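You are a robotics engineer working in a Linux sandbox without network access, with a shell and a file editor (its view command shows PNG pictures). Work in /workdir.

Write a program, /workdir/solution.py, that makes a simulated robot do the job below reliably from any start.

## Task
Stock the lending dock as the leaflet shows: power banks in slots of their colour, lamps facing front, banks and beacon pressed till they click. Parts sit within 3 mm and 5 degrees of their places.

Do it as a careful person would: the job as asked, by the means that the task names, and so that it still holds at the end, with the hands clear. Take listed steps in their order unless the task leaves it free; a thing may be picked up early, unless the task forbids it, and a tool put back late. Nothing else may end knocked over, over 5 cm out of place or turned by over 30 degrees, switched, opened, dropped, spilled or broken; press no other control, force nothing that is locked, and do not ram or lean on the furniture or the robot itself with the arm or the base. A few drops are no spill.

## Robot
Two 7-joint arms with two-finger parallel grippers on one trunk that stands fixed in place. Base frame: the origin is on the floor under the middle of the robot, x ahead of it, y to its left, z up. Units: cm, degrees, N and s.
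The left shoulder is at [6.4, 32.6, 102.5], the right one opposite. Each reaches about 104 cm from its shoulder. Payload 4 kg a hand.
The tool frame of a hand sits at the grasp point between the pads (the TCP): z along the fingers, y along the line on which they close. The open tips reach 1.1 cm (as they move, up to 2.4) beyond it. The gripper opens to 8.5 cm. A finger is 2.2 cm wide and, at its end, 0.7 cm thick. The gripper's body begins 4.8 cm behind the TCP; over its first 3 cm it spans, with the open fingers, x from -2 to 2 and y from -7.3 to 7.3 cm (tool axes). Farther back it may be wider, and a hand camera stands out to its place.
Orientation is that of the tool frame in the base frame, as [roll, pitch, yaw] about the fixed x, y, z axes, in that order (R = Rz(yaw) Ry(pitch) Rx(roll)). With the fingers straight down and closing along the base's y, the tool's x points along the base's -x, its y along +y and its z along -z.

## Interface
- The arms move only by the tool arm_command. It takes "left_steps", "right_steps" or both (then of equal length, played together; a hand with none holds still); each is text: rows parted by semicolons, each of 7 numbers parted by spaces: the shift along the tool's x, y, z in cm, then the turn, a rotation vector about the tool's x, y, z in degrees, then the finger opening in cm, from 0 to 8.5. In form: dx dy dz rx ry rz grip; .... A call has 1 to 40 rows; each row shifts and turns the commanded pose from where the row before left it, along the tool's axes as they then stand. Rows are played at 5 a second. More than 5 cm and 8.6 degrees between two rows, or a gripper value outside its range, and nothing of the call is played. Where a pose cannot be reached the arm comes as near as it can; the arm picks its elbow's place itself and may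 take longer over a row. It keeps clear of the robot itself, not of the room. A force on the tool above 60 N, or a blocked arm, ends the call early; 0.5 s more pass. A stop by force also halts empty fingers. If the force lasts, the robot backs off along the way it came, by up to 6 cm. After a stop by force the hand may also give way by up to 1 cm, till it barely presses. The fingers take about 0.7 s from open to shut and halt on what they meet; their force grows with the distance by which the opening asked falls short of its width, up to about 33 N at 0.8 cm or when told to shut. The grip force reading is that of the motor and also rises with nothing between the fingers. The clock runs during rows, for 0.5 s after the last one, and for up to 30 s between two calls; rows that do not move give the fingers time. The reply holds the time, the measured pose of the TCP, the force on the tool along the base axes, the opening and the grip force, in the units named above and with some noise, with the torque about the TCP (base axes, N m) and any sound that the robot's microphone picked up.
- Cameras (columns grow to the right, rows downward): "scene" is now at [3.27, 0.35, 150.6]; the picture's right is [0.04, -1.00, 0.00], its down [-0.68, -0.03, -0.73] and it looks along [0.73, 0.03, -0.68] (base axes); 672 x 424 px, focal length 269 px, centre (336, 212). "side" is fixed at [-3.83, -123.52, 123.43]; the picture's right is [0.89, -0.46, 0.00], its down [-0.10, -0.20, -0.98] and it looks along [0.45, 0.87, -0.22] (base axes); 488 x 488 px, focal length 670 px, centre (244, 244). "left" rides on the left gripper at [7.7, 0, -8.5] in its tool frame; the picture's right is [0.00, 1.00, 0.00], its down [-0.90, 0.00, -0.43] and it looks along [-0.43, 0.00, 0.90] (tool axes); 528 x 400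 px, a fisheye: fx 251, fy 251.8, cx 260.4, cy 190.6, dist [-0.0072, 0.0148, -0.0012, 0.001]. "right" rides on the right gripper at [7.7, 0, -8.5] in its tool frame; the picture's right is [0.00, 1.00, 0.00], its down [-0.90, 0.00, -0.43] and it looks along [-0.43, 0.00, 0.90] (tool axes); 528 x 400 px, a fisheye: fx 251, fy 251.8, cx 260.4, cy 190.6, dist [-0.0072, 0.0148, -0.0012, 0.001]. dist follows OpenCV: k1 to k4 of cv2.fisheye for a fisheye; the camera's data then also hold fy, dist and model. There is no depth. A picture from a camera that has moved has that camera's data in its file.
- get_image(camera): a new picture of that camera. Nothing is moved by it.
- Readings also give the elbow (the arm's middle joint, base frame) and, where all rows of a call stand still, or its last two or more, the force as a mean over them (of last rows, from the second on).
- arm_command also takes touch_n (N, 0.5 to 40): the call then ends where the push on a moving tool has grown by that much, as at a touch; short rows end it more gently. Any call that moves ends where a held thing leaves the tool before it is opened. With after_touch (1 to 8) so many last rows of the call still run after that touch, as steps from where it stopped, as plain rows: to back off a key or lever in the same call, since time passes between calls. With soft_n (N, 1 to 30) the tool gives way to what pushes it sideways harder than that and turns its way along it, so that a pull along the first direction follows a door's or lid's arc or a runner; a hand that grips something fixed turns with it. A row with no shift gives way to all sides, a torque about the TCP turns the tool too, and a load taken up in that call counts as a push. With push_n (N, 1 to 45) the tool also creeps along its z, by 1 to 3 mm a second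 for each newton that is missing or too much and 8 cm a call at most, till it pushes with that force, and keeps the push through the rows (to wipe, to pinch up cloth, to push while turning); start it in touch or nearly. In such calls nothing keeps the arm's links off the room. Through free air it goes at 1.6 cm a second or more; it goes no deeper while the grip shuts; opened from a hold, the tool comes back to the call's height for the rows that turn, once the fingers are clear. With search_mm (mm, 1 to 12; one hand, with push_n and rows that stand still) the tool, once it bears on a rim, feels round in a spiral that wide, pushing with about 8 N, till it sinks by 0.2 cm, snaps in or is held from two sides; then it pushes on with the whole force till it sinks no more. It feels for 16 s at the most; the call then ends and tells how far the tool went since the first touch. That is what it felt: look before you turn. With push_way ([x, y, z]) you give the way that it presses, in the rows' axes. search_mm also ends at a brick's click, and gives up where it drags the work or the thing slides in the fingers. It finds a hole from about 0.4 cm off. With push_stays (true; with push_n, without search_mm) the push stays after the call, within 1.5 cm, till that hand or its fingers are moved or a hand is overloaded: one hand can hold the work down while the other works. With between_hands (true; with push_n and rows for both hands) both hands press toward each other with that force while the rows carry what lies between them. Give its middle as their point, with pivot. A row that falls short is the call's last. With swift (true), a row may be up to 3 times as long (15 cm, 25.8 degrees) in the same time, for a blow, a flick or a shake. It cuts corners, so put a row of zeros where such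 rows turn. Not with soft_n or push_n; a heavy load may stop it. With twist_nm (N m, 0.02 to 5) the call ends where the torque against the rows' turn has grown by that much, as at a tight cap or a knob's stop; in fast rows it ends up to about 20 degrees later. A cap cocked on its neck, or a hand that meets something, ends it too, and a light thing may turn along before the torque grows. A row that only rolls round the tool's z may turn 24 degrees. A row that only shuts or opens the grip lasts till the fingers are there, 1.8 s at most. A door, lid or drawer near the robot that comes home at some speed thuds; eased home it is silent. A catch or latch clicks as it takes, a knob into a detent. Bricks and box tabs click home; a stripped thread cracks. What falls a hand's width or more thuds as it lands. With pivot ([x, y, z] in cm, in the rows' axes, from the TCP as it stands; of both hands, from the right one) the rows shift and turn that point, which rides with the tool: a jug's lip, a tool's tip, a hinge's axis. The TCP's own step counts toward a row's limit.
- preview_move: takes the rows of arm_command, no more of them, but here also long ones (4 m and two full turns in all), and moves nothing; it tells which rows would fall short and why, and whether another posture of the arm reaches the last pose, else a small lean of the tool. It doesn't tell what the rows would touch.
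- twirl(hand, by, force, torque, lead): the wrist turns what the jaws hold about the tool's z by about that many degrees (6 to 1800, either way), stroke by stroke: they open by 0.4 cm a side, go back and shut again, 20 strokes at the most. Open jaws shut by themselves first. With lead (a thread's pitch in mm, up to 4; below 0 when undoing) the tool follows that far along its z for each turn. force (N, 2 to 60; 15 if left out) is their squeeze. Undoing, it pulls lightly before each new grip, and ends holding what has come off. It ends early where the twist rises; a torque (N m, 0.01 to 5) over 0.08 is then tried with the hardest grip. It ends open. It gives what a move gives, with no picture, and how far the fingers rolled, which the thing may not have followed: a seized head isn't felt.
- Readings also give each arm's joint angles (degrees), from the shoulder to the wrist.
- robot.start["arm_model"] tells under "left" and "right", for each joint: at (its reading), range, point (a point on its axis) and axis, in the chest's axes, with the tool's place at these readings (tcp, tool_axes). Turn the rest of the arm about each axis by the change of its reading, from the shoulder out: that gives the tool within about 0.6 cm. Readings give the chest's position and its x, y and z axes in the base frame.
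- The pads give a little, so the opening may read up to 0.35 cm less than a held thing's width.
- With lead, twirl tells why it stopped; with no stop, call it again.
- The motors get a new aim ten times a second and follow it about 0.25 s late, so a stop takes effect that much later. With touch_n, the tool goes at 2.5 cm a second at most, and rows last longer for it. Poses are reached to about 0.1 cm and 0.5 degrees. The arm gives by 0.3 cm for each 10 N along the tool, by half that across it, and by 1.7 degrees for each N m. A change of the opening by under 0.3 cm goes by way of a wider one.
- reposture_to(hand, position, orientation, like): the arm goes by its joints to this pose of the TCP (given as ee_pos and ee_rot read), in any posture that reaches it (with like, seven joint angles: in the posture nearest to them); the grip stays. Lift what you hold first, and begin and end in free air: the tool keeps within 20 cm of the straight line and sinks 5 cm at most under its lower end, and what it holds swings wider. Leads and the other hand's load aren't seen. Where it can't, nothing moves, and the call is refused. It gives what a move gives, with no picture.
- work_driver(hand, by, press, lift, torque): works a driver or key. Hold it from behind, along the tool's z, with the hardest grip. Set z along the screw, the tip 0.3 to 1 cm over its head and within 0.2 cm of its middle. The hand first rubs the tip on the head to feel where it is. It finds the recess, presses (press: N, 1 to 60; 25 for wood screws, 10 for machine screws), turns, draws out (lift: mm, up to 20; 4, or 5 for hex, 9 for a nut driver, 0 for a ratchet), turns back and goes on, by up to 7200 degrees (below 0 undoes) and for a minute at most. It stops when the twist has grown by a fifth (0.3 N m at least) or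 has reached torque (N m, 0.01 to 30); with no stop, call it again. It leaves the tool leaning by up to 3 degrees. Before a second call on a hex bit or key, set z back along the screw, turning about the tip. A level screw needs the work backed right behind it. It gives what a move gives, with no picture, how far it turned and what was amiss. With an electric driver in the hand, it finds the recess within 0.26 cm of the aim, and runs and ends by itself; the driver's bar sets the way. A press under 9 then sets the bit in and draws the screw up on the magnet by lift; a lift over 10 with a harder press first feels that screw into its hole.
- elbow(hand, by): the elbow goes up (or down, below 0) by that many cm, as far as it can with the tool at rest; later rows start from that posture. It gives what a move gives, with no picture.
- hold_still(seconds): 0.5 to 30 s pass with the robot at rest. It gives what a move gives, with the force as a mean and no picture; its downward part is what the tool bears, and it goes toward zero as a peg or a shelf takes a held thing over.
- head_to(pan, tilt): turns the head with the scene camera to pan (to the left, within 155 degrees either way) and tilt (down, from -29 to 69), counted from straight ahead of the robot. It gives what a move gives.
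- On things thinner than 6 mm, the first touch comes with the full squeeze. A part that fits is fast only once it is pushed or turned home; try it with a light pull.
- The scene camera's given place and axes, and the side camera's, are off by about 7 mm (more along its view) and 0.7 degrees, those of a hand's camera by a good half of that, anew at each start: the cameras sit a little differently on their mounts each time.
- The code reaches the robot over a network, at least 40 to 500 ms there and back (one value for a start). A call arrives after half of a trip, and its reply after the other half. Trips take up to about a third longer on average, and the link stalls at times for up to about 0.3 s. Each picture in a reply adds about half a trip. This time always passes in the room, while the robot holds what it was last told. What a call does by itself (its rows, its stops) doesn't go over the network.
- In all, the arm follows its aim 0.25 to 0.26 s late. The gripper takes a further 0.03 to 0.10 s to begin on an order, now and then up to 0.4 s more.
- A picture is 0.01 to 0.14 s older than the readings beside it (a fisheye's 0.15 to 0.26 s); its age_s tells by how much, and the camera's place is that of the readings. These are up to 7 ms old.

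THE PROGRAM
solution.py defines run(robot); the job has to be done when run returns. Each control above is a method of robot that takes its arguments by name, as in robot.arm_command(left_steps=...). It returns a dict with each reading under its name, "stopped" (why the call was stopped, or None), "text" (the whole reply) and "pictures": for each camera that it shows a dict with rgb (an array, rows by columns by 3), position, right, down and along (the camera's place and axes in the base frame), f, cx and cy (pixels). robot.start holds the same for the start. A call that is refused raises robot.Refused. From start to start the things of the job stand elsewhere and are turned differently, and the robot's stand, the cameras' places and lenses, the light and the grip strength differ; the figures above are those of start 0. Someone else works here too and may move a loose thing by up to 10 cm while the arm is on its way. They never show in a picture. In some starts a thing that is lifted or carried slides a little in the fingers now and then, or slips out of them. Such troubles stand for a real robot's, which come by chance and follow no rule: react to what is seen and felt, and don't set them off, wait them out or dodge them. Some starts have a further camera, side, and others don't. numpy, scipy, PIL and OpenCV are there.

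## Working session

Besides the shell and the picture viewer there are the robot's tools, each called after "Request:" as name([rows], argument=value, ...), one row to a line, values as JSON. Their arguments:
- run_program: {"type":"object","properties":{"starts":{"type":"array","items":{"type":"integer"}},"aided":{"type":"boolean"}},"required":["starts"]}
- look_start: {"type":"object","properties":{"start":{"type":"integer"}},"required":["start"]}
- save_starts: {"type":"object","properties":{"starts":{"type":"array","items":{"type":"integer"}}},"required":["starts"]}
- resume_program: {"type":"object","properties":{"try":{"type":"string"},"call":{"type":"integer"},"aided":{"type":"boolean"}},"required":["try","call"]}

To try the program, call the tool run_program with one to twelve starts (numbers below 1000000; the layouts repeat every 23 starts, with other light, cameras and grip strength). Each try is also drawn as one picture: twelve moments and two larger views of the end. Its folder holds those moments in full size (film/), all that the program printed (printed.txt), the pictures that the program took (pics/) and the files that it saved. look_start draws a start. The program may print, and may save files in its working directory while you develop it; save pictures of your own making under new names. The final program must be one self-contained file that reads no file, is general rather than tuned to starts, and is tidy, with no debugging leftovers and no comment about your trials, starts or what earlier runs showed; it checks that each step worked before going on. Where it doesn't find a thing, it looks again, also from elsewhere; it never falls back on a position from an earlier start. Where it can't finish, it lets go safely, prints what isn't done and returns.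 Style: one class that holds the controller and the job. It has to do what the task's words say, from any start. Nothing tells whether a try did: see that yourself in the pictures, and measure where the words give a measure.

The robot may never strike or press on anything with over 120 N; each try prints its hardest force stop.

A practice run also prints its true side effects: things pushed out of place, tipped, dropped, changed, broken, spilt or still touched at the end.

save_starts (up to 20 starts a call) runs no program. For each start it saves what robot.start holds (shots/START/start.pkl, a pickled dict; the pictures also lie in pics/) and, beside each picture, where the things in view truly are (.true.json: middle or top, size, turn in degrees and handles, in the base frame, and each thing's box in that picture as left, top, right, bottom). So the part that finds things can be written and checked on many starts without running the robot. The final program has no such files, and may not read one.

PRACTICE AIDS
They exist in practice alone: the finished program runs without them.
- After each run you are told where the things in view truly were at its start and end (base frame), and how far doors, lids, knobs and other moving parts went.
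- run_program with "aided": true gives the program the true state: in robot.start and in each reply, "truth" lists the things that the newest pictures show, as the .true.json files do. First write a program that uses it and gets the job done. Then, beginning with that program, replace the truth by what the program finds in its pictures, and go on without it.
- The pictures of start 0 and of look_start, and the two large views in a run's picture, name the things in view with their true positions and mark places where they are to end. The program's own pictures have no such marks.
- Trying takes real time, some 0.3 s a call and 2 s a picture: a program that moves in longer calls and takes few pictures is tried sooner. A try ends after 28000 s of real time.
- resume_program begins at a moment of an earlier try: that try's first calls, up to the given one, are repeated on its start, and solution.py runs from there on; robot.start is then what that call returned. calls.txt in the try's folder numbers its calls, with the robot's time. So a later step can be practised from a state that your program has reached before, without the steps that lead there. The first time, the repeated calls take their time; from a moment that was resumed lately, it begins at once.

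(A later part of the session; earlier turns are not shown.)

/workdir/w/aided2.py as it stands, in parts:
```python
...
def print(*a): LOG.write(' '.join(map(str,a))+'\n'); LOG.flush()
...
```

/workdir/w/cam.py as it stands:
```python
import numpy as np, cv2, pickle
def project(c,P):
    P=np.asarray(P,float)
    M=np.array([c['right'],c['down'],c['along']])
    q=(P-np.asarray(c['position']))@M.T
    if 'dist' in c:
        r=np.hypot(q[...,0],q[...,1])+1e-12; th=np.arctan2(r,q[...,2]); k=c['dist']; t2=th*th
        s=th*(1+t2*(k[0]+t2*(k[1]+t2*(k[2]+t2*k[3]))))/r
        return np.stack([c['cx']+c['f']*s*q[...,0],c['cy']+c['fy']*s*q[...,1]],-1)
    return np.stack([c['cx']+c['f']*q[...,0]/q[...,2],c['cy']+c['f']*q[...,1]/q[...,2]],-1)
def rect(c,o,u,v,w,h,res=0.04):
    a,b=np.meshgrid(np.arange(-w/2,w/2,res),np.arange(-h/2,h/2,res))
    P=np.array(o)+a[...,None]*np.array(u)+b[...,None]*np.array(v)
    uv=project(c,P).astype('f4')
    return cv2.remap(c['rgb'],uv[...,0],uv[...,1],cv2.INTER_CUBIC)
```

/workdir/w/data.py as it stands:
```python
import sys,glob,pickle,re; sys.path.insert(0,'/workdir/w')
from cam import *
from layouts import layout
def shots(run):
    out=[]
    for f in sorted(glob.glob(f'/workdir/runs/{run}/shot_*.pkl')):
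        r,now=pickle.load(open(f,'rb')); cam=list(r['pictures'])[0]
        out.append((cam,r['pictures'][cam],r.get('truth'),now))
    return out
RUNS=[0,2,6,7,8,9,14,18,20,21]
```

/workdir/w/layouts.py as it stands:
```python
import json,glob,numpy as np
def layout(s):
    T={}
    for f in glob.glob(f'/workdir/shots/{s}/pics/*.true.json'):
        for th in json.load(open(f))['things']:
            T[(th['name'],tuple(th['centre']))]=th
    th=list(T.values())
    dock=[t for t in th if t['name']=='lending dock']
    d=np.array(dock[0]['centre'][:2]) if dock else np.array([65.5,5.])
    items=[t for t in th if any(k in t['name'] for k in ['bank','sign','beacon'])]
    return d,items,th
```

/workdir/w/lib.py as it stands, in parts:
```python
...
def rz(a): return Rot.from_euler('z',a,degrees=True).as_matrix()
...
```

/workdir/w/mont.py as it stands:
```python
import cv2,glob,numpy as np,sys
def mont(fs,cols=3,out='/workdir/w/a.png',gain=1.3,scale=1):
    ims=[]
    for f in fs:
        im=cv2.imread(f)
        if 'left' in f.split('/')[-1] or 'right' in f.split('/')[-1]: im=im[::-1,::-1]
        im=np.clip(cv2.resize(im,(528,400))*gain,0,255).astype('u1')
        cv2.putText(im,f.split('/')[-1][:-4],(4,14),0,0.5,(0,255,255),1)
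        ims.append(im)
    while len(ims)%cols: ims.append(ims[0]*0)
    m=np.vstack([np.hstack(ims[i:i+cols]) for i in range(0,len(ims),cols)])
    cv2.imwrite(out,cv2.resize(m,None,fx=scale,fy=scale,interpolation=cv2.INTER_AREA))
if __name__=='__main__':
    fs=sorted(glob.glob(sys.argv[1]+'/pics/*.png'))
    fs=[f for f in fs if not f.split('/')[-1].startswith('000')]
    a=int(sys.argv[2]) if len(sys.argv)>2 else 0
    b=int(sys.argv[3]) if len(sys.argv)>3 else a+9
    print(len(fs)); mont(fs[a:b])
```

```bash
cd /workdir; grep -v '^TAB' w/aided2.py | sed -n 26,135p | cut -c1-220
```

```text
LOG=open('log.txt','w')
def print(*a): LOG.write(' '.join(map(str,a))+'\n'); LOG.flush()
class Job:
    def __init__(self, robot):
        self.robot = robot
        self.now = robot.start
        self.aim = {h: self.tool(h) for h in HANDS}
        self.grip = {h: 8.5 for h in HANDS}
        self.heard = ''
        self.arm = {}
        for h in HANDS:
            m = robot.start['arm_model'][h]
            pt = np.array(m['point']) + robot.start['chest position']
            tcp = np.array(m['tcp']) + robot.start['chest position']
            ax = np.array(m['axis']); R = self.tool(h)[:3, :3]
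            wrist = pt[5]
            bend = unit(np.cross(wrist - pt[3], R[:, 2]))
            self.arm[h] = SimpleNamespace(shoulder=np.array([pt[0][0], pt[0][1], pt[1][2]]), upper=np.linalg.norm(pt[3] - pt[1]),
                fore=np.linalg.norm(wrist - pt[3]), hand=np.linalg.norm(tcp - wrist),
                sense=np.sign(ax[6] @ R[:, 2]))
            bend = ax[5] * np.sign(ax[5] @ bend)
            self.arm[h].roll0 = self.arm[h].sense * m['at'][6] + np.degrees(np.arctan2(bend @ R[:, 1], bend @ R[:, 0]))

    def tool(self, hand):
        return frame(self.now[hand + '_ee_pos'], turn('xyz', self.now[hand + '_ee_rot']))

    def posture(self, hand, T):
        arm = self.arm[hand]; R = T[:3, :3]
        wrist = T[:3, 3] - arm.hand * R[:, 2]
        span = np.linalg.norm(wrist - arm.shoulder); line = (wrist - arm.shoulder) / span
        slack = arm.upper + arm.fore - span
        along = min((arm.upper ** 2 - arm.fore ** 2 + span ** 2) / (2 * span), arm.upper)
        out = np.array([0, 0.2 * np.sign(arm.shoulder[1]), 1.])
        elbow = arm.shoulder + along * line + np.sqrt(arm.upper ** 2 - along ** 2) * unit(out - (out @ line) * line)
        fore = unit(wrist - elbow); bend = np.cross(fore, R[:, 2])
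        return slack, np.degrees(np.arccos(fore @ R[:, 2])), wrap(arm.roll0 - np.degrees(np.arctan2(bend @ R[:, 1], bend @ R[:, 0])))

    def way(self, hand, start, goal, roll, step):
        z0, z1 = start[:3, 2], goal[:3, 2]
        axis = np.cross(z0, z1)
        swing = axis / (np.linalg.norm(axis) + 1e-12) * np.degrees(np.arctan2(np.linalg.norm(axis), z0 @ z1))
        rest = (from_rotvec(swing) @ start[:3, :3]).T @ goal[:3, :3]
        twist = np.degrees(np.arctan2(rest[1, 0], rest[0, 0]))
        if abs(twist) > 5 or np.linalg.norm(goal[:3,3]-start[:3,3]) > 15:
            wanted = self.posture(hand, goal)[2] - roll
            twist = wanted + wrap(twist - wanted)
        d = goal[:3, 3] - start[:3, 3]
        n = int(np.ceil(max(1, 1.5 * np.linalg.norm(d) / step, 1.5 * np.hypot(twist, np.linalg.norm(swing)) / 8.4)))
        s = np.arange(1, n + 1) / n; s = s * s * (3 - 2 * s)
        return [frame(start[:3, 3] + k * d, from_rotvec(k * swing) @ start[:3, :3] @ turn('z', k * twist)) for k in s]

    def rows(self, start, poses, grip):
        out = []
        for T in poses:
            D = inv(start) @ T; start = T
            out.append(' '.join(f'{v:.4f}' for v in (*D[:3, 3], *rotvec(D[:3, :3]), grip)))
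        return '; '.join(out)

    def play(self, hand, poses, **options):
        for i in range(0, len(poses), 40):
            some = poses[i:i + 40]
            self.now = self.robot.arm_command(**{hand + '_steps': self.rows(self.aim[hand], some, self.grip[hand])}, **options)
            self.aim[hand] = some[-1]
            odd = [l for l in self.now['text'].split('\n') if not l.startswith(('left_', 'right_', 'chest', 'head ', 'clock', 'stops so', 'left joints', 'right joints'))]
            if odd: print('   !', self.now['clock'], hand, [o[:70] for o in odd], self.now[hand + '_ee_pos'], self.now[hand + '_wrist_force'], self.now[hand + '_opening'])
            self.heard += self.now.get('heard', '') or ''
            if 'out of reach' in self.now['text']: print(self.now['stopped'], self.now[hand + '_joint angles']); raise RuntimeError('reach')
            if self.now['stopped']:
                self.aim[hand] = self.tool(hand)
                return False
        return True

    def move(self, hand, goal, step=4.5, rest=0, **options):
        poses = self.way(hand, self.aim[hand], goal, self.arm[hand].sense * self.now[hand + '_joint angles'][6], step)
        ok = self.play(hand, poses + [goal] * rest, **options)
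        e = self.tool(hand)[:3, 3] - goal[:3, 3]; a = np.linalg.norm(rotvec(self.tool(hand)[:3, :3] @ goal[:3, :3].T))
        if ok and (np.linalg.norm(e) > 0.4 or a > 1): print('   off', np.round(e, 2), round(a, 1), self.now[hand + '_joint angles'])
        return ok

    def settle(self, hand, goal, tol=0.05, tries=6):
        for i in range(tries):
            T = self.tool(hand)
            e = goal[:3, 3] - T[:3, 3]; a = rotvec(goal[:3, :3] @ T[:3, :3].T)
            if np.linalg.norm(e[:2]) < tol and abs(e[2]) < 0.2 and np.linalg.norm(a) < 0.4: break
            aim = self.aim[hand]
            self.move(hand, frame(aim[:3, 3] + 0.7 * e, from_rotvec(0.5 * a) @ aim[:3, :3]))
        print('   settle', i, np.round(goal[:3, 3] - self.tool(hand)[:3, 3], 2))

    def fingers(self, hand, opening):
        self.grip[hand] = opening
        self.play(hand, [self.aim[hand]])

    def truth(self, cam='scene'):
        r = self.robot.get_image(camera=cam)
        self.n = getattr(self, 'n', 0) + 1
        pickle.dump((r, self.now), open(f'shot_{self.n:03d}.pkl', 'wb'))
        return r['truth']

    def grasps(self, kind):
        if kind == 'dock':
            for tilt in range(-75, 76, 5):
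                side = np.clip(-tilt / 15, -5, 5) if abs(tilt) > 30 else 0
                for spin in (90, -90):
                    G = frame((0, side, 4.3), turn('x', tilt) @ turn('z', spin) @ DOWN)
                    if G[2, 0] > -0.2: yield abs(tilt), G
        else:
            for tilt in range(-30, 31, 5):
                for spin in (0, 180):
                    G = frame((0, 0, 1.6 if kind == 'ready' else 4.2), turn('y', -tilt) @ turn('z', spin) @ DOWN)
```

View /workdir/start0/pics/000_scene.png

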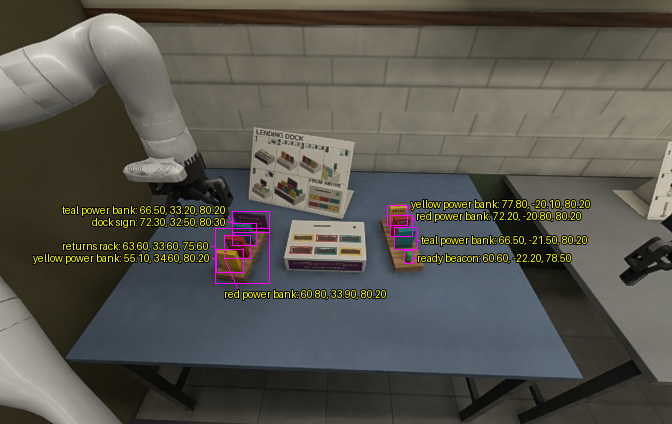

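```bash
cd /workdir; python3 w/mont.py runs/008_start0 0 9; ls runs/008_start0/pics | head -20
```

```text
41
000_left.json
000_left.png
000_right.json
000_right.png
000_scene.json
000_scene.png
000_side.json
000_side.png
011_scene.json
011_scene.png
013_left.json
013_left.png
016_left.json
016_left.png
018_left.json
018_left.png
021_left.json
021_left.png
027_right.json
027_right.png
```

View /workdir/w/a.png

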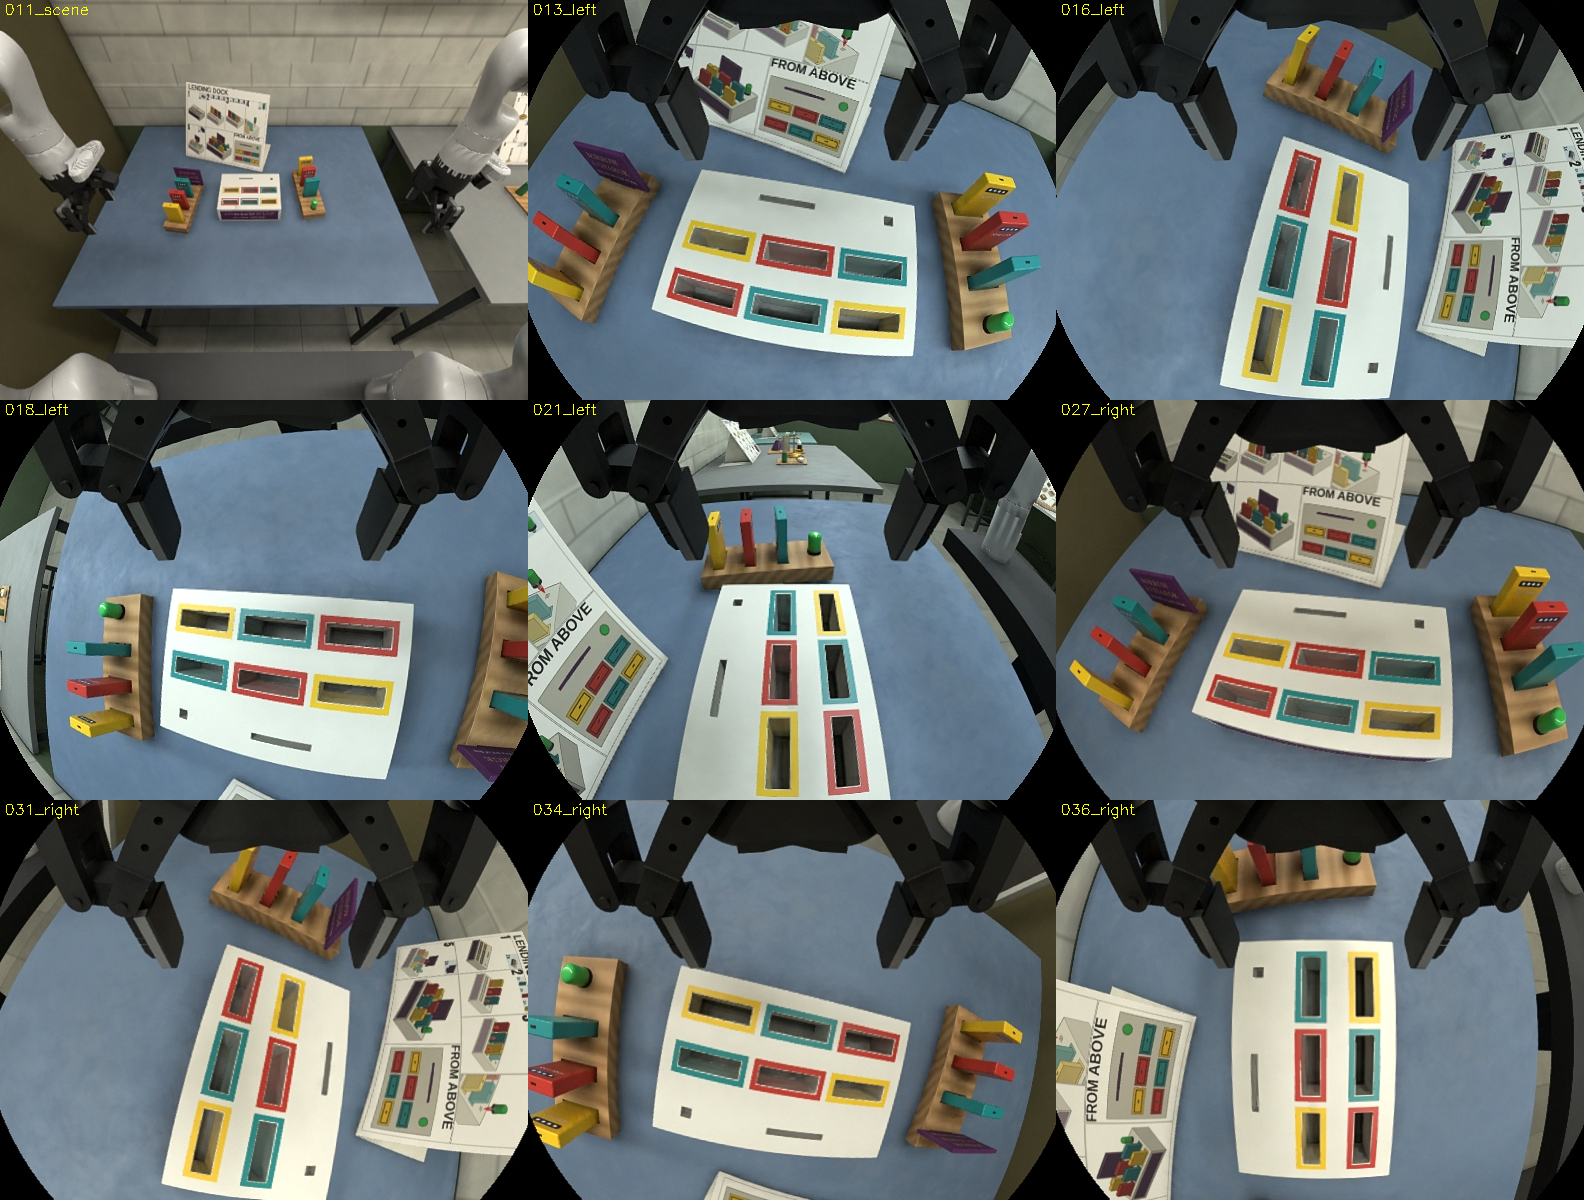

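```bash
cd /workdir; python3 - <<'E'
import sys,glob; sys.path.insert(0,'w')
from mont import mont
fs=sorted(glob.glob('runs/008_start0/pics/*.png')); fs=[f for f in fs if not f.split('/')[-1].startswith('000')]
mont([fs[i] for i in (9,10,12,21,22,33,34,37,38)])
E
```

```text
(no output)
```

View /workdir/w/a.png

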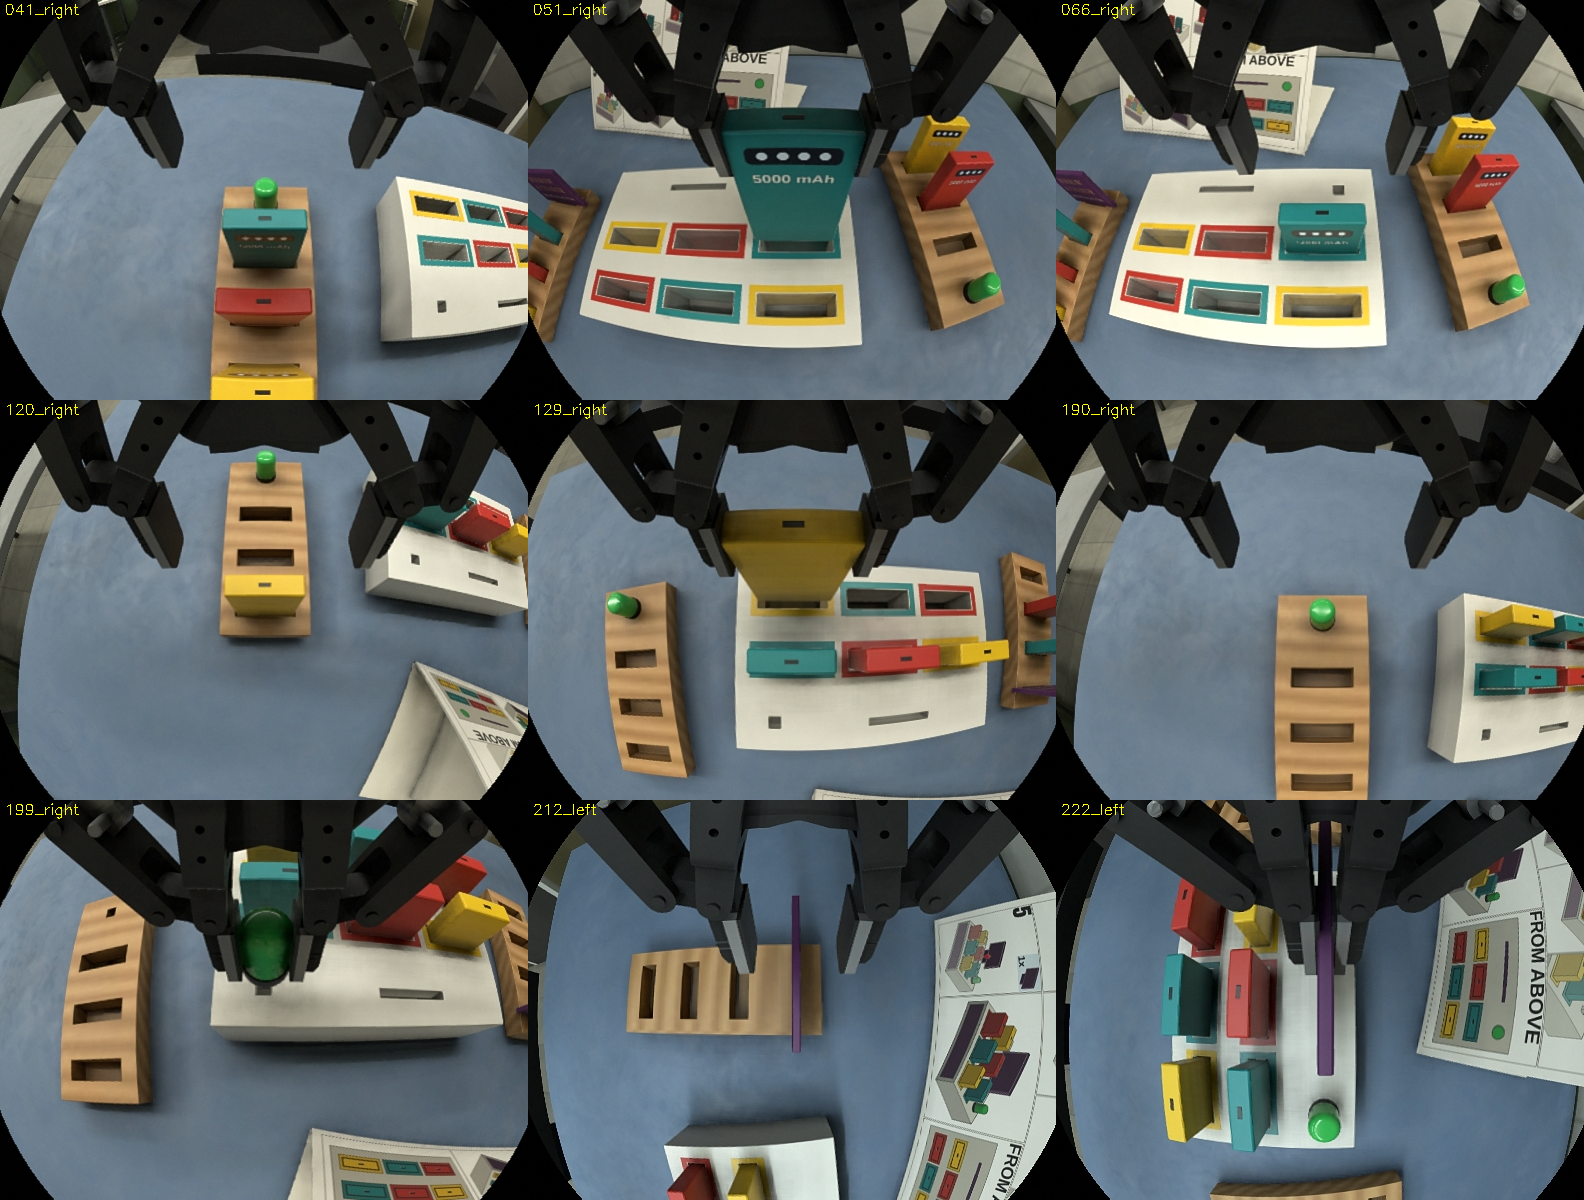

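```bash
cd /workdir; python3 - <<'E'
import sys; sys.path.insert(0,'w')
from data import *
import numpy as np
for s in RUNS:
    sh=shots(f'008_start{s}'); d,items,_=layout(s)
    out=[]
    for i in (0,1,2,3,4,5,6,7,8):
        cam,c,_,_=sh[i]
        P=np.array([[d[0]+4,d[1]+y,81] for y in np.arange(-7,11)])
        uv=np.round(project(c,P)).astype(int)
        ok=(uv[:,1]<c['rgb'].shape[0])&(uv[:,1]>=0)
        w=np.median(c['rgb'][uv[ok,1],uv[ok,0]],0)
        g=c['rgb'].reshape(-1,3).astype(float); v=g.min(1); b=np.median(g[v>=np.percentile(v,97)],0)
        if i in (0,1,3,5,7): out.append(f"{w[1]:.0f}:{w[0]/w[1]:.2f},{w[2]/w[1]:.2f}|{b[1]:.0f}:{b[0]/b[1]:.2f},{b[2]/b[1]:.2f}")
    print(s,*out)
print({k:v for k,v in sh[1][1].items() if k!='rgb'}); print({k:v for k,v in sh[0][1].items() if k!='rgb'})
E
python3 - <<'E'
import sys,pickle; sys.path.insert(0,'/workdir/w')
r=pickle.load(open('/workdir/shots/0/start.pkl','rb')); print([k for k in r]); print(r['arm_model']['left']); print(r['arm_model']['right']['range'])
E
```

```text
0 172:1.03,0.92|165:1.04,0.93 156:0.95,0.95|187:0.95,0.96 188:0.94,0.96|196:0.94,0.96 141:1.01,0.88|171:1.02,0.91 176:1.01,0.91|179:1.01,0.91
2 157:1.06,0.89|163:1.06,0.91 146:1.06,0.88|184:1.06,0.91 164:1.06,0.90|170:1.05,0.90 143:1.08,0.87|163:1.07,0.90 167:1.07,0.89|168:1.07,0.89
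6 161:1.07,0.89|163:1.07,0.90 158:1.04,0.90|171:1.04,0.91 168:1.04,0.90|172:1.04,0.91 124:1.06,0.89|150:1.05,0.91 160:1.05,0.91|162:1.05,0.91
7 166:1.05,0.91|168:1.05,0.91 158:1.04,0.90|187:1.04,0.91 192:1.04,0.90|197:1.04,0.90 132:1.04,0.95|159:1.04,0.97 157:1.04,0.97|159:1.03,0.97
8 160:1.03,0.91|161:1.03,0.91 149:1.05,0.91|172:1.04,0.92 172:1.04,0.92|177:1.04,0.92 122:1.03,0.88|148:1.03,0.91 146:1.03,0.90|149:1.03,0.91
9 169:1.04,0.91|165:1.04,0.92 146:1.05,0.88|178:1.04,0.89 172:1.05,0.89|178:1.05,0.90 142:1.06,0.89|166:1.05,0.91 162:1.05,0.91|164:1.05,0.91
14 168:1.07,0.90|169:1.05,0.91 161:1.01,0.91|198:1.01,0.93 181:1.01,0.93|188:1.01,0.93 130:1.09,0.89|156:1.08,0.90 168:1.08,0.90|173:1.08,0.91
18 173:1.05,0.92|176:1.05,0.92 144:1.05,0.91|181:1.04,0.92 182:1.04,0.92|189:1.04,0.92 139:1.04,0.89|145:1.04,0.89 150:1.04,0.89|150:1.04,0.90
20 113:1.04,0.94|113:1.04,0.94 142:1.02,0.94|160:1.02,0.96 162:1.02,0.95|166:1.02,0.95 126:1.04,0.93|147:1.03,0.94 158:1.04,0.94|159:1.04,0.94
21 170:0.99,0.95|171:0.99,0.95 169:1.08,0.91|184:1.08,0.91 184:1.07,0.91|189:1.07,0.90 132:1.05,0.90|167:1.05,0.92 156:1.05,0.92|158:1.05,0.92
{'position': array([ 57.17,  -6.5 , 102.82]), 'right': array([-0.1314,  0.9616, -0.2412]), 'down': array([0.7359, 0.2577, 0.6262]), 'along': array([ 0.6643, -0.0952, -0.7415]), 'f': 251.0, 'cx': 260.4, 'cy': 190.6, 'fy': 251.8, 'dist': array([-0.0072,  0.0148, -0.0012,  0.001 ]), 'model': 'fisheye', 'age_s': 0.184}
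{'position': array([2.6200e+00, 1.0000e-02, 1.4957e+02]), 'right': array([ 7.e-04, -1.e+00,  0.e+00]), 'down': array([-7.665e-01, -6.000e-04, -6.422e-01]), 'along': array([ 6.422e-01,  5.000e-04, -7.665e-01]), 'f': 340.3, 'cx': 336.0, 'cy': 212.0, 'age_s': 0.118}
['stopped', 'text', 'clock', 'left_ee_pos', 'left_ee_rot', 'left_wrist_force', 'left_wrist_torque', 'left_opening', 'left_finger_force', 'left_joint angles', 'left_elbow', 'right_ee_pos', 'right_ee_rot', 'right_wrist_force', 'right_wrist_torque', 'right_opening', 'right_finger_force', 'right_joint angles', 'right_elbow', 'chest position', 'chest axes', 'head pan, tilt', 'pictures', 'arm_model']
{'at': [133.11, -44.47, 74.92, 85.14, 44.22, 103.94, 129.39], 'range': [[-175.0, 175.0], [-126.0, 126.0], [-175.0, 175.0], [2.0, 145.0], [-175.0, 175.0], [-117.0, 117.0], [-175.0, 175.0]], 'point': [[6.0, 33.0, -12.84], [6.39, 32.63, 0.0], [16.93, 42.96, 15.01], [26.58, 53.51, 30.46], [39.01, 37.68, 35.94], [45.52, 29.74, 38.5], [45.53, 29.72, 21.75]], 'axis': [[0.0, 0.0, -1.0], [0.7301, -0.6834, 0.0], [0.4787, 0.5114, 0.7137], [0.6608, 0.3253, -0.6764], [0.6165, -0.7492, 0.242], [0.7721, 0.6355, 0.0005], [0.0011, -0.0005, -1.0]], 'slides': [False, False, False, False, False, False, False], 'tcp': [45.54, 29.71, 7.55], 'tool_axes': [[-1.0, -0.0011, -0.0011], [-0.0011, 1.0, -0.0005], [0.0011, -0.0005, -1.0]]}
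[[-175.0, 175.0], [-126.0, 126.0], [-175.0, 175.0], [2.0, 145.0], [-175.0, 175.0], [-117.0, 117.0], [-175.0, 175.0]]
```

```bash
mkdir -p /workdir/w && cd /workdir && cat > w/cls.py <<'E'
import sys; sys.path.insert(0,'/workdir/w')
from data import *
import numpy as np, cv2
def wrap(a): return (a+180)%360-180
COLOURS = {  # hue, its spread, least and most saturation, least brightness
    'red': (0, 16, .48, 1, .12), 'yellow': (47, 11, .6, 1, .2), 'teal': (184, 15, .42, 1, .08),
    'green': (128, 30, .35, 1, .08), 'purple': (300, 35, .25, 1, .07), 'wood': (29, 10, .25, .6, .15),
    'table': (217, 14, .15, .5, .15), 'white': (0, 180, 0, .15, .5)}
SHOW={'red':(255,0,0),'yellow':(255,255,0),'teal':(0,255,255),'green':(0,255,0),'purple':(255,0,255),'wood':(160,100,30),'table':(40,40,160),'white':(255,255,255)}
def white_of(rgb):
    g=rgb.reshape(-1,3).astype(float); v=g.min(1); return np.median(g[v>=np.percentile(v,97)],0)
def classify(rgb,white):
    h,s,v=cv2.split(cv2.cvtColor(np.float32(cv2.GaussianBlur(rgb,(0,0),0.6)/white),cv2.COLOR_RGB2HSV))
    return {n:(abs(wrap(h-a))<=b)&(s>=s0)&(s<=s1)&(v>=v0) for n,(a,b,s0,s1,v0) in COLOURS.items()}
if __name__=='__main__':
    ims=[]
    for s,i in eval(sys.argv[1]):
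        sh=shots(f'008_start{s}'); cam,c,_,_=sh[i]
        w=white_of([x for x in sh if x[0]==cam][0][1]['rgb'])
        m=classify(c['rgb'],w); im=np.zeros_like(c['rgb'])
        for n in m: im[m[n]]=SHOW[n]
        if cam!='scene': im=im[::-1,::-1]
        else: im=im[12:412,72:600]
        ims.append(im)
    cv2.imwrite('w/a.png',np.vstack([np.hstack(ims[i:i+3]) for i in range(0,len(ims),3)])[...,::-1])
E
python3 w/cls.py "[(0,0),(20,0),(14,0),(0,1),(20,5),(14,22),(2,10),(21,34),(6,38)]"
```

```text
(no output)
```

View /workdir/w/a.png

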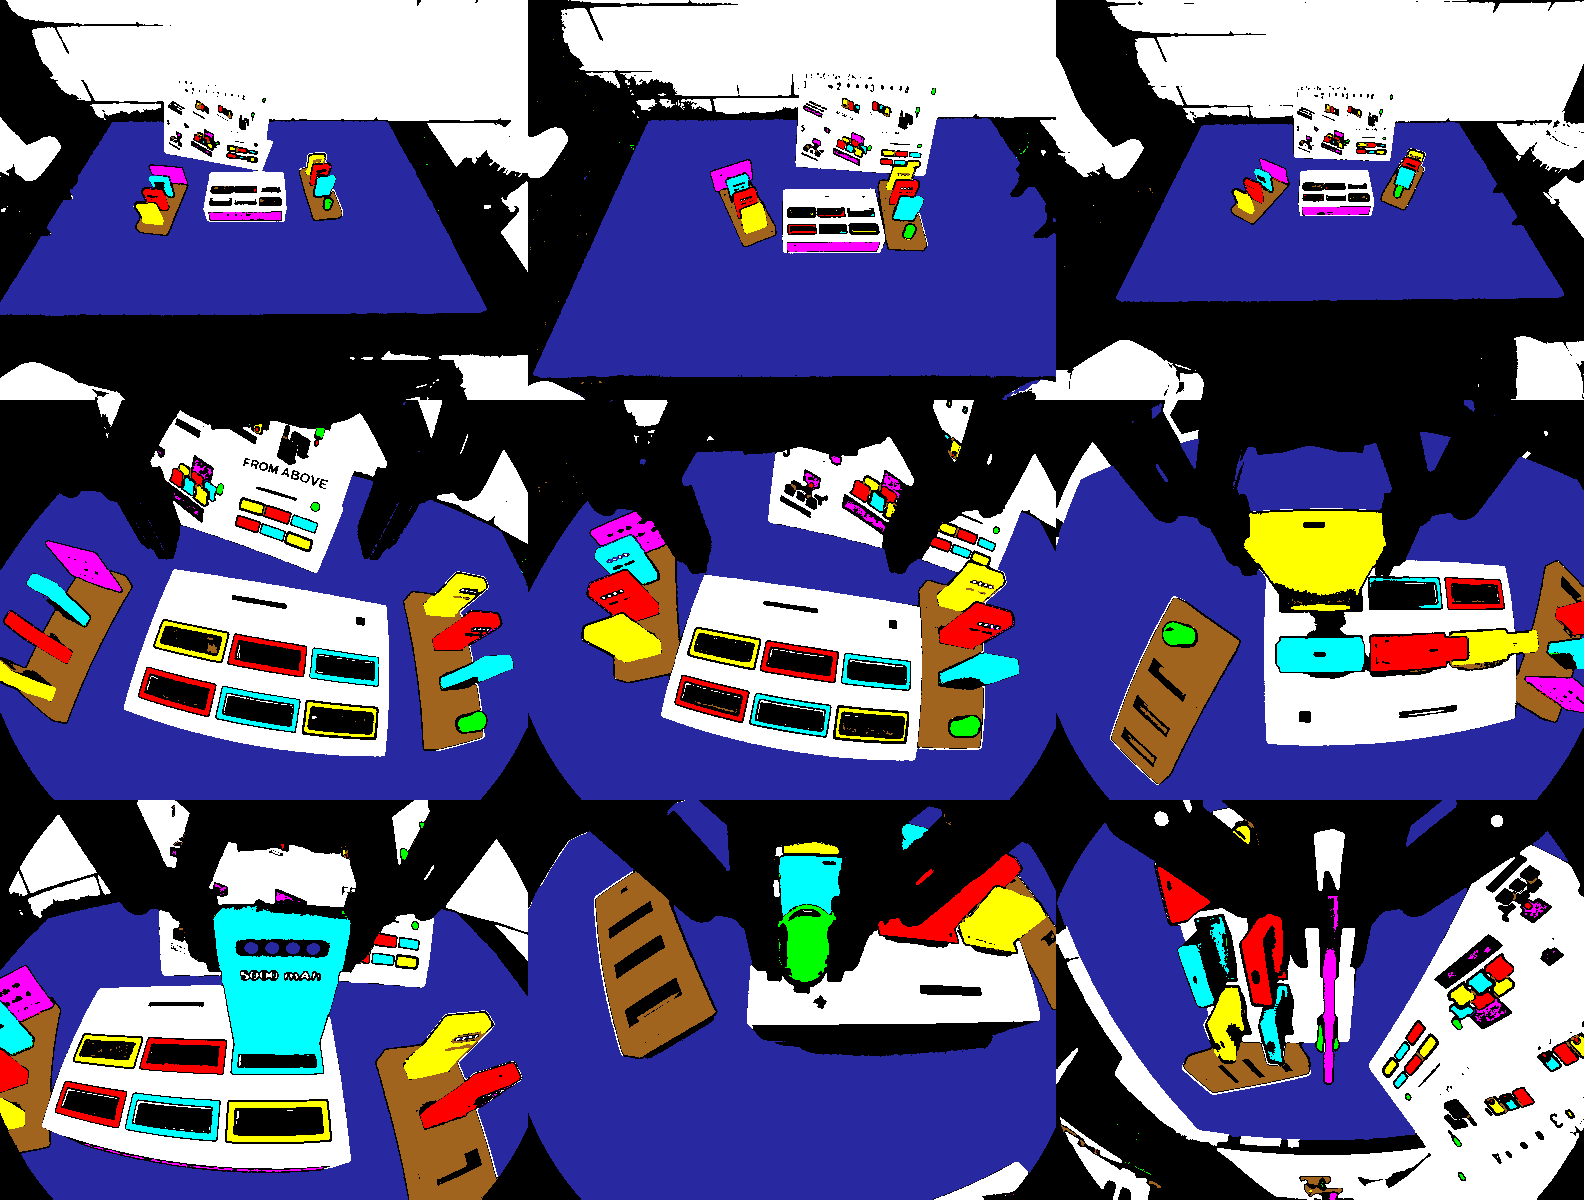

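```bash
cd /workdir && python3 - <<'E'
import sys; sys.path.insert(0,'w')
from data import *
from lib import *
import numpy as np, cv2
# rectified faces: dock front, dock top, bank front, sign front/back, beacon
sh=shots('008_start0'); d,items,_=layout(0)
ims=[]
def pad(a,h=420): return np.pad(a,((0,h-a.shape[0]),(0,6),(0,0)))
ims.append(pad(rect(sh[0][1],(d[0]-8.5,d[1],77.5),(0,-1,0),(0,0,-1),30,11,0.08)))
def face(i,name,back=False,k=0):
    t=[u for u in sh[i][2] if u['name']==name]; t=min(t,key=lambda u:np.linalg.norm(np.array(u['centre'])-sh[i][3][sh[i][0]+'_ee_pos']))
    R=rz(t['yaw']+90+180*back); return pad(rect(sh[i][1],np.array(t['centre'])-R[:,0]*t['size'][1]/2,-R[:,1],(0,0,-1),t['size'][0]+2,14,0.035))
ims.append(face(10,'teal power bank'))
ims.append(face(5,'dock sign')); ims.append(face(3,'dock sign',True))
cv2.imwrite('w/a.png',np.clip(np.hstack(ims)[...,::-1]*1.4,0,255))
for i in range(41):
    t=[u for u in sh[i][2] if u['name']=='dock sign']
    if t:
        R=rz(t[0]['yaw']+90); v=sh[i][1]['position']-t[0]['centre']; print(i,np.round(R.T@v),end='; ')
E
```

```text
0 [-65. -41.  69.]; 1 [-11. -29.  25.]; 2 [-12. -34.  24.]; 3 [ -9. -22.  24.]; 4 [ -6. -15.  22.]; 5 [-13. -33.  24.]; 6 [-11. -34.  24.]; 7 [ -7. -34.  25.]; 8 [ -4. -31.  26.]; 9 [  9. -52.  20.]; 10 [-11. -37.  20.]; 11 [-10. -37.  18.]; 12 [-11. -37.  21.]; 13 [ 11. -52.  23.]; 14 [  2. -27.  23.]; 15 [  2. -27.  21.]; 16 [  2. -27.  23.]; 17 [-8. -0. 20.]; 18 [-13. -21.  19.]; 19 [-13. -21.  18.]; 20 [-13. -21.  20.]; 21 [ 17. -50.  23.]; 22 [ -3. -36.  22.]; 23 [ -2. -36.  21.]; 24 [ -2. -36.  23.]; 25 [ 2. -0. 21.]; 26 [ -1. -28.  21.]; 27 [ -1. -28.  19.]; 28 [ -1. -28.  21.]; 29 [-4. -0. 21.]; 30 [ -2. -20.  21.]; 31 [ -2. -20.  19.]; 32 [ -2. -20.  21.]; 33 [  1. -54.  22.]; 34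 [  9. -36.  17.]; 35 [  9. -36.  15.]; 36 [  9. -36.  23.]; 37 [-0. -5. 23.]; 38 [-0. -4. 15.]; 39 [-0. -4. 15.]; 40 [-0. -4. 19.]; [ WARN:0@1.137] global loadsave.cpp:1063 imwrite_ Unsupported depth image for selected encoder is fallbacked to CV_8U.
```

View /workdir/w/a.png

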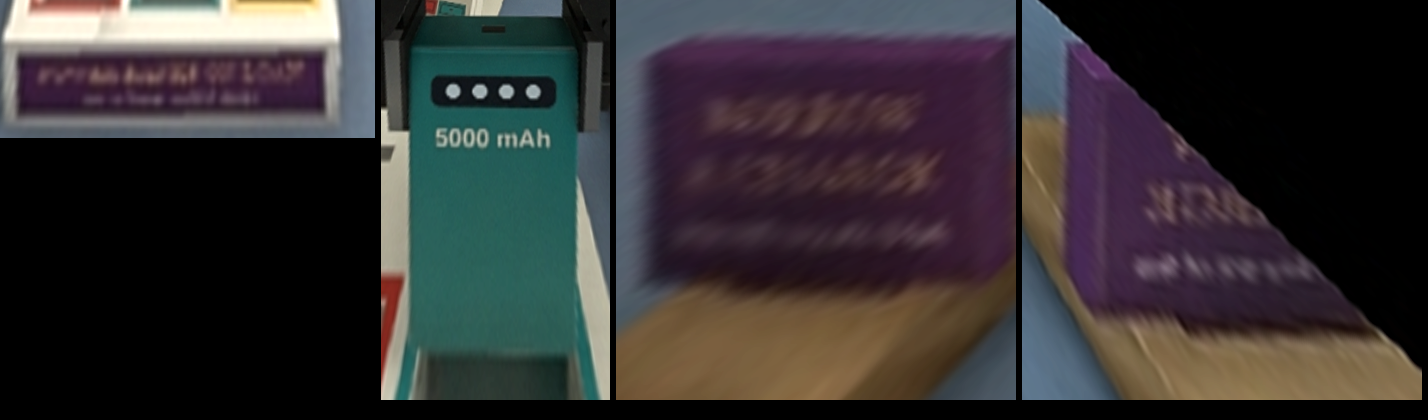

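```bash
cd /workdir && python3 - <<'E'
import sys; sys.path.insert(0,'w')
from data import *
from lib import *
import numpy as np, cv2
c=[]
for s in RUNS:
    sh=shots(f'008_start{s}')
    for i in range(len(sh)):
        t=[u for u in sh[i][2] if u['name']=='dock sign']
        if t and t[0]['tilt']<2:
            t=t[0]; R=rz(t['yaw']+90); v=R.T@(sh[i][1]['position']-t['centre']); 
            uv=project(sh[i][1],t['centre'])
            if 60<uv[0]<468 and 30<uv[1]<300:
                sg=np.sign(v[0])
                c.append((v[0]/np.linalg.norm(v)**2,rect(sh[i][1],np.array(t['centre'])+sg*R[:,0]*.3,sg*R[:,1],(0,0,-1),14,12,0.045),s,i,np.round(v)))
c.sort(key=lambda a:a[0])
sel=c[:4]+c[-4:]
print([a[2:] for a in sel])
cv2.imwrite('w/a.png',np.uint8(np.clip(np.vstack([np.hstack([a[1] for a in sel[k:k+4]]) for k in (0,4)])[...,::-1]*1.6,0,255)))
E
```

```text
[(20, 29, array([-20.,   0.,  21.])), (8, 29, array([-19.,  -0.,  21.])), (7, 29, array([-19.,   0.,  21.])), (18, 17, array([-25.,  -0.,  21.])), (18, 25, array([ 2., -0., 21.])), (14, 30, array([  3., -16.,  21.])), (14, 32, array([  3., -16.,  21.])), (14, 31, array([  3., -16.,  19.]))]
```

View /workdir/w/a.png

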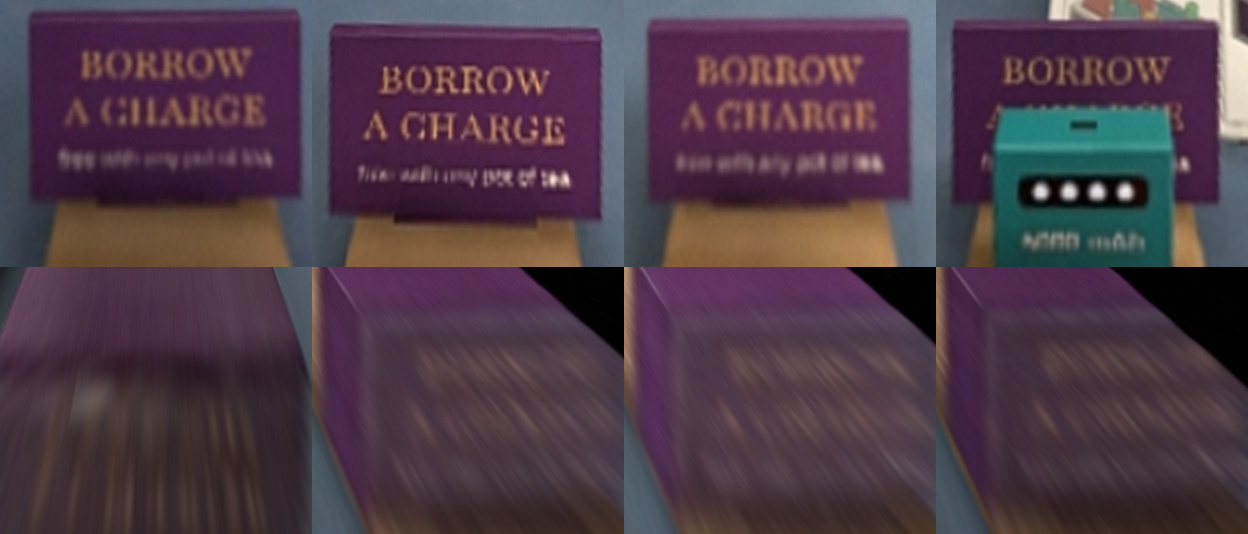

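```bash
cd /workdir && python3 - <<'E'
import sys; sys.path.insert(0,'w')
from data import *
from lib import *
import numpy as np, cv2
c=[]
for s in RUNS:
    sh=shots(f'008_start{s}')
    for i in range(1,len(sh)):
        t=[u for u in sh[i][2] if u['name']=='ready beacon']
        if t and t[0]['tilt']<2:
            t=t[0]; v=(sh[i][1]['position']-t['centre']); 
            uv=project(sh[i][1],t['centre'])
            if 60<uv[0]<468 and 30<uv[1]<300:
                u=np.cross((0,0,1),v); u/=np.linalg.norm(u)
                im=rect(sh[i][1],np.array(t['centre']),u,(0,0,-1),6,9,0.025)
                im[::40,:12]=255; im[:12,::40]=255
                c.append((np.hypot(*v[:2])/np.linalg.norm(v)**2,im,s,i,np.round(v)))
c.sort(key=lambda a:-a[0])
sel=c[:20:2]+[a for a in c if a[3] not in (34,35)][:5]
sel=sel[:5]+sel[-5:]
print([a[2:] for a in sel])
cv2.imwrite('w/a.png',np.uint8(np.clip(np.vstack([np.hstack([a[1] for a in sel[k:k+5]]) for k in (0,5)])[...,::-1]*1.8,0,255)))
E
```

```text
[(7, 35, array([ 8., -0., 10.])), (8, 34, array([ 8.,  0., 10.])), (20, 35, array([ 8.,  0., 10.])), (9, 34, array([ 8., -0., 10.])), (14, 34, array([ 7., -0., 11.])), (6, 39, array([ 0., 20., 19.])), (21, 39, array([ 0., 20., 19.])), (9, 11, array([18., 13., 20.])), (0, 11, array([-3., 19., 20.])), (2, 39, array([ 0., 15., 20.]))]
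```

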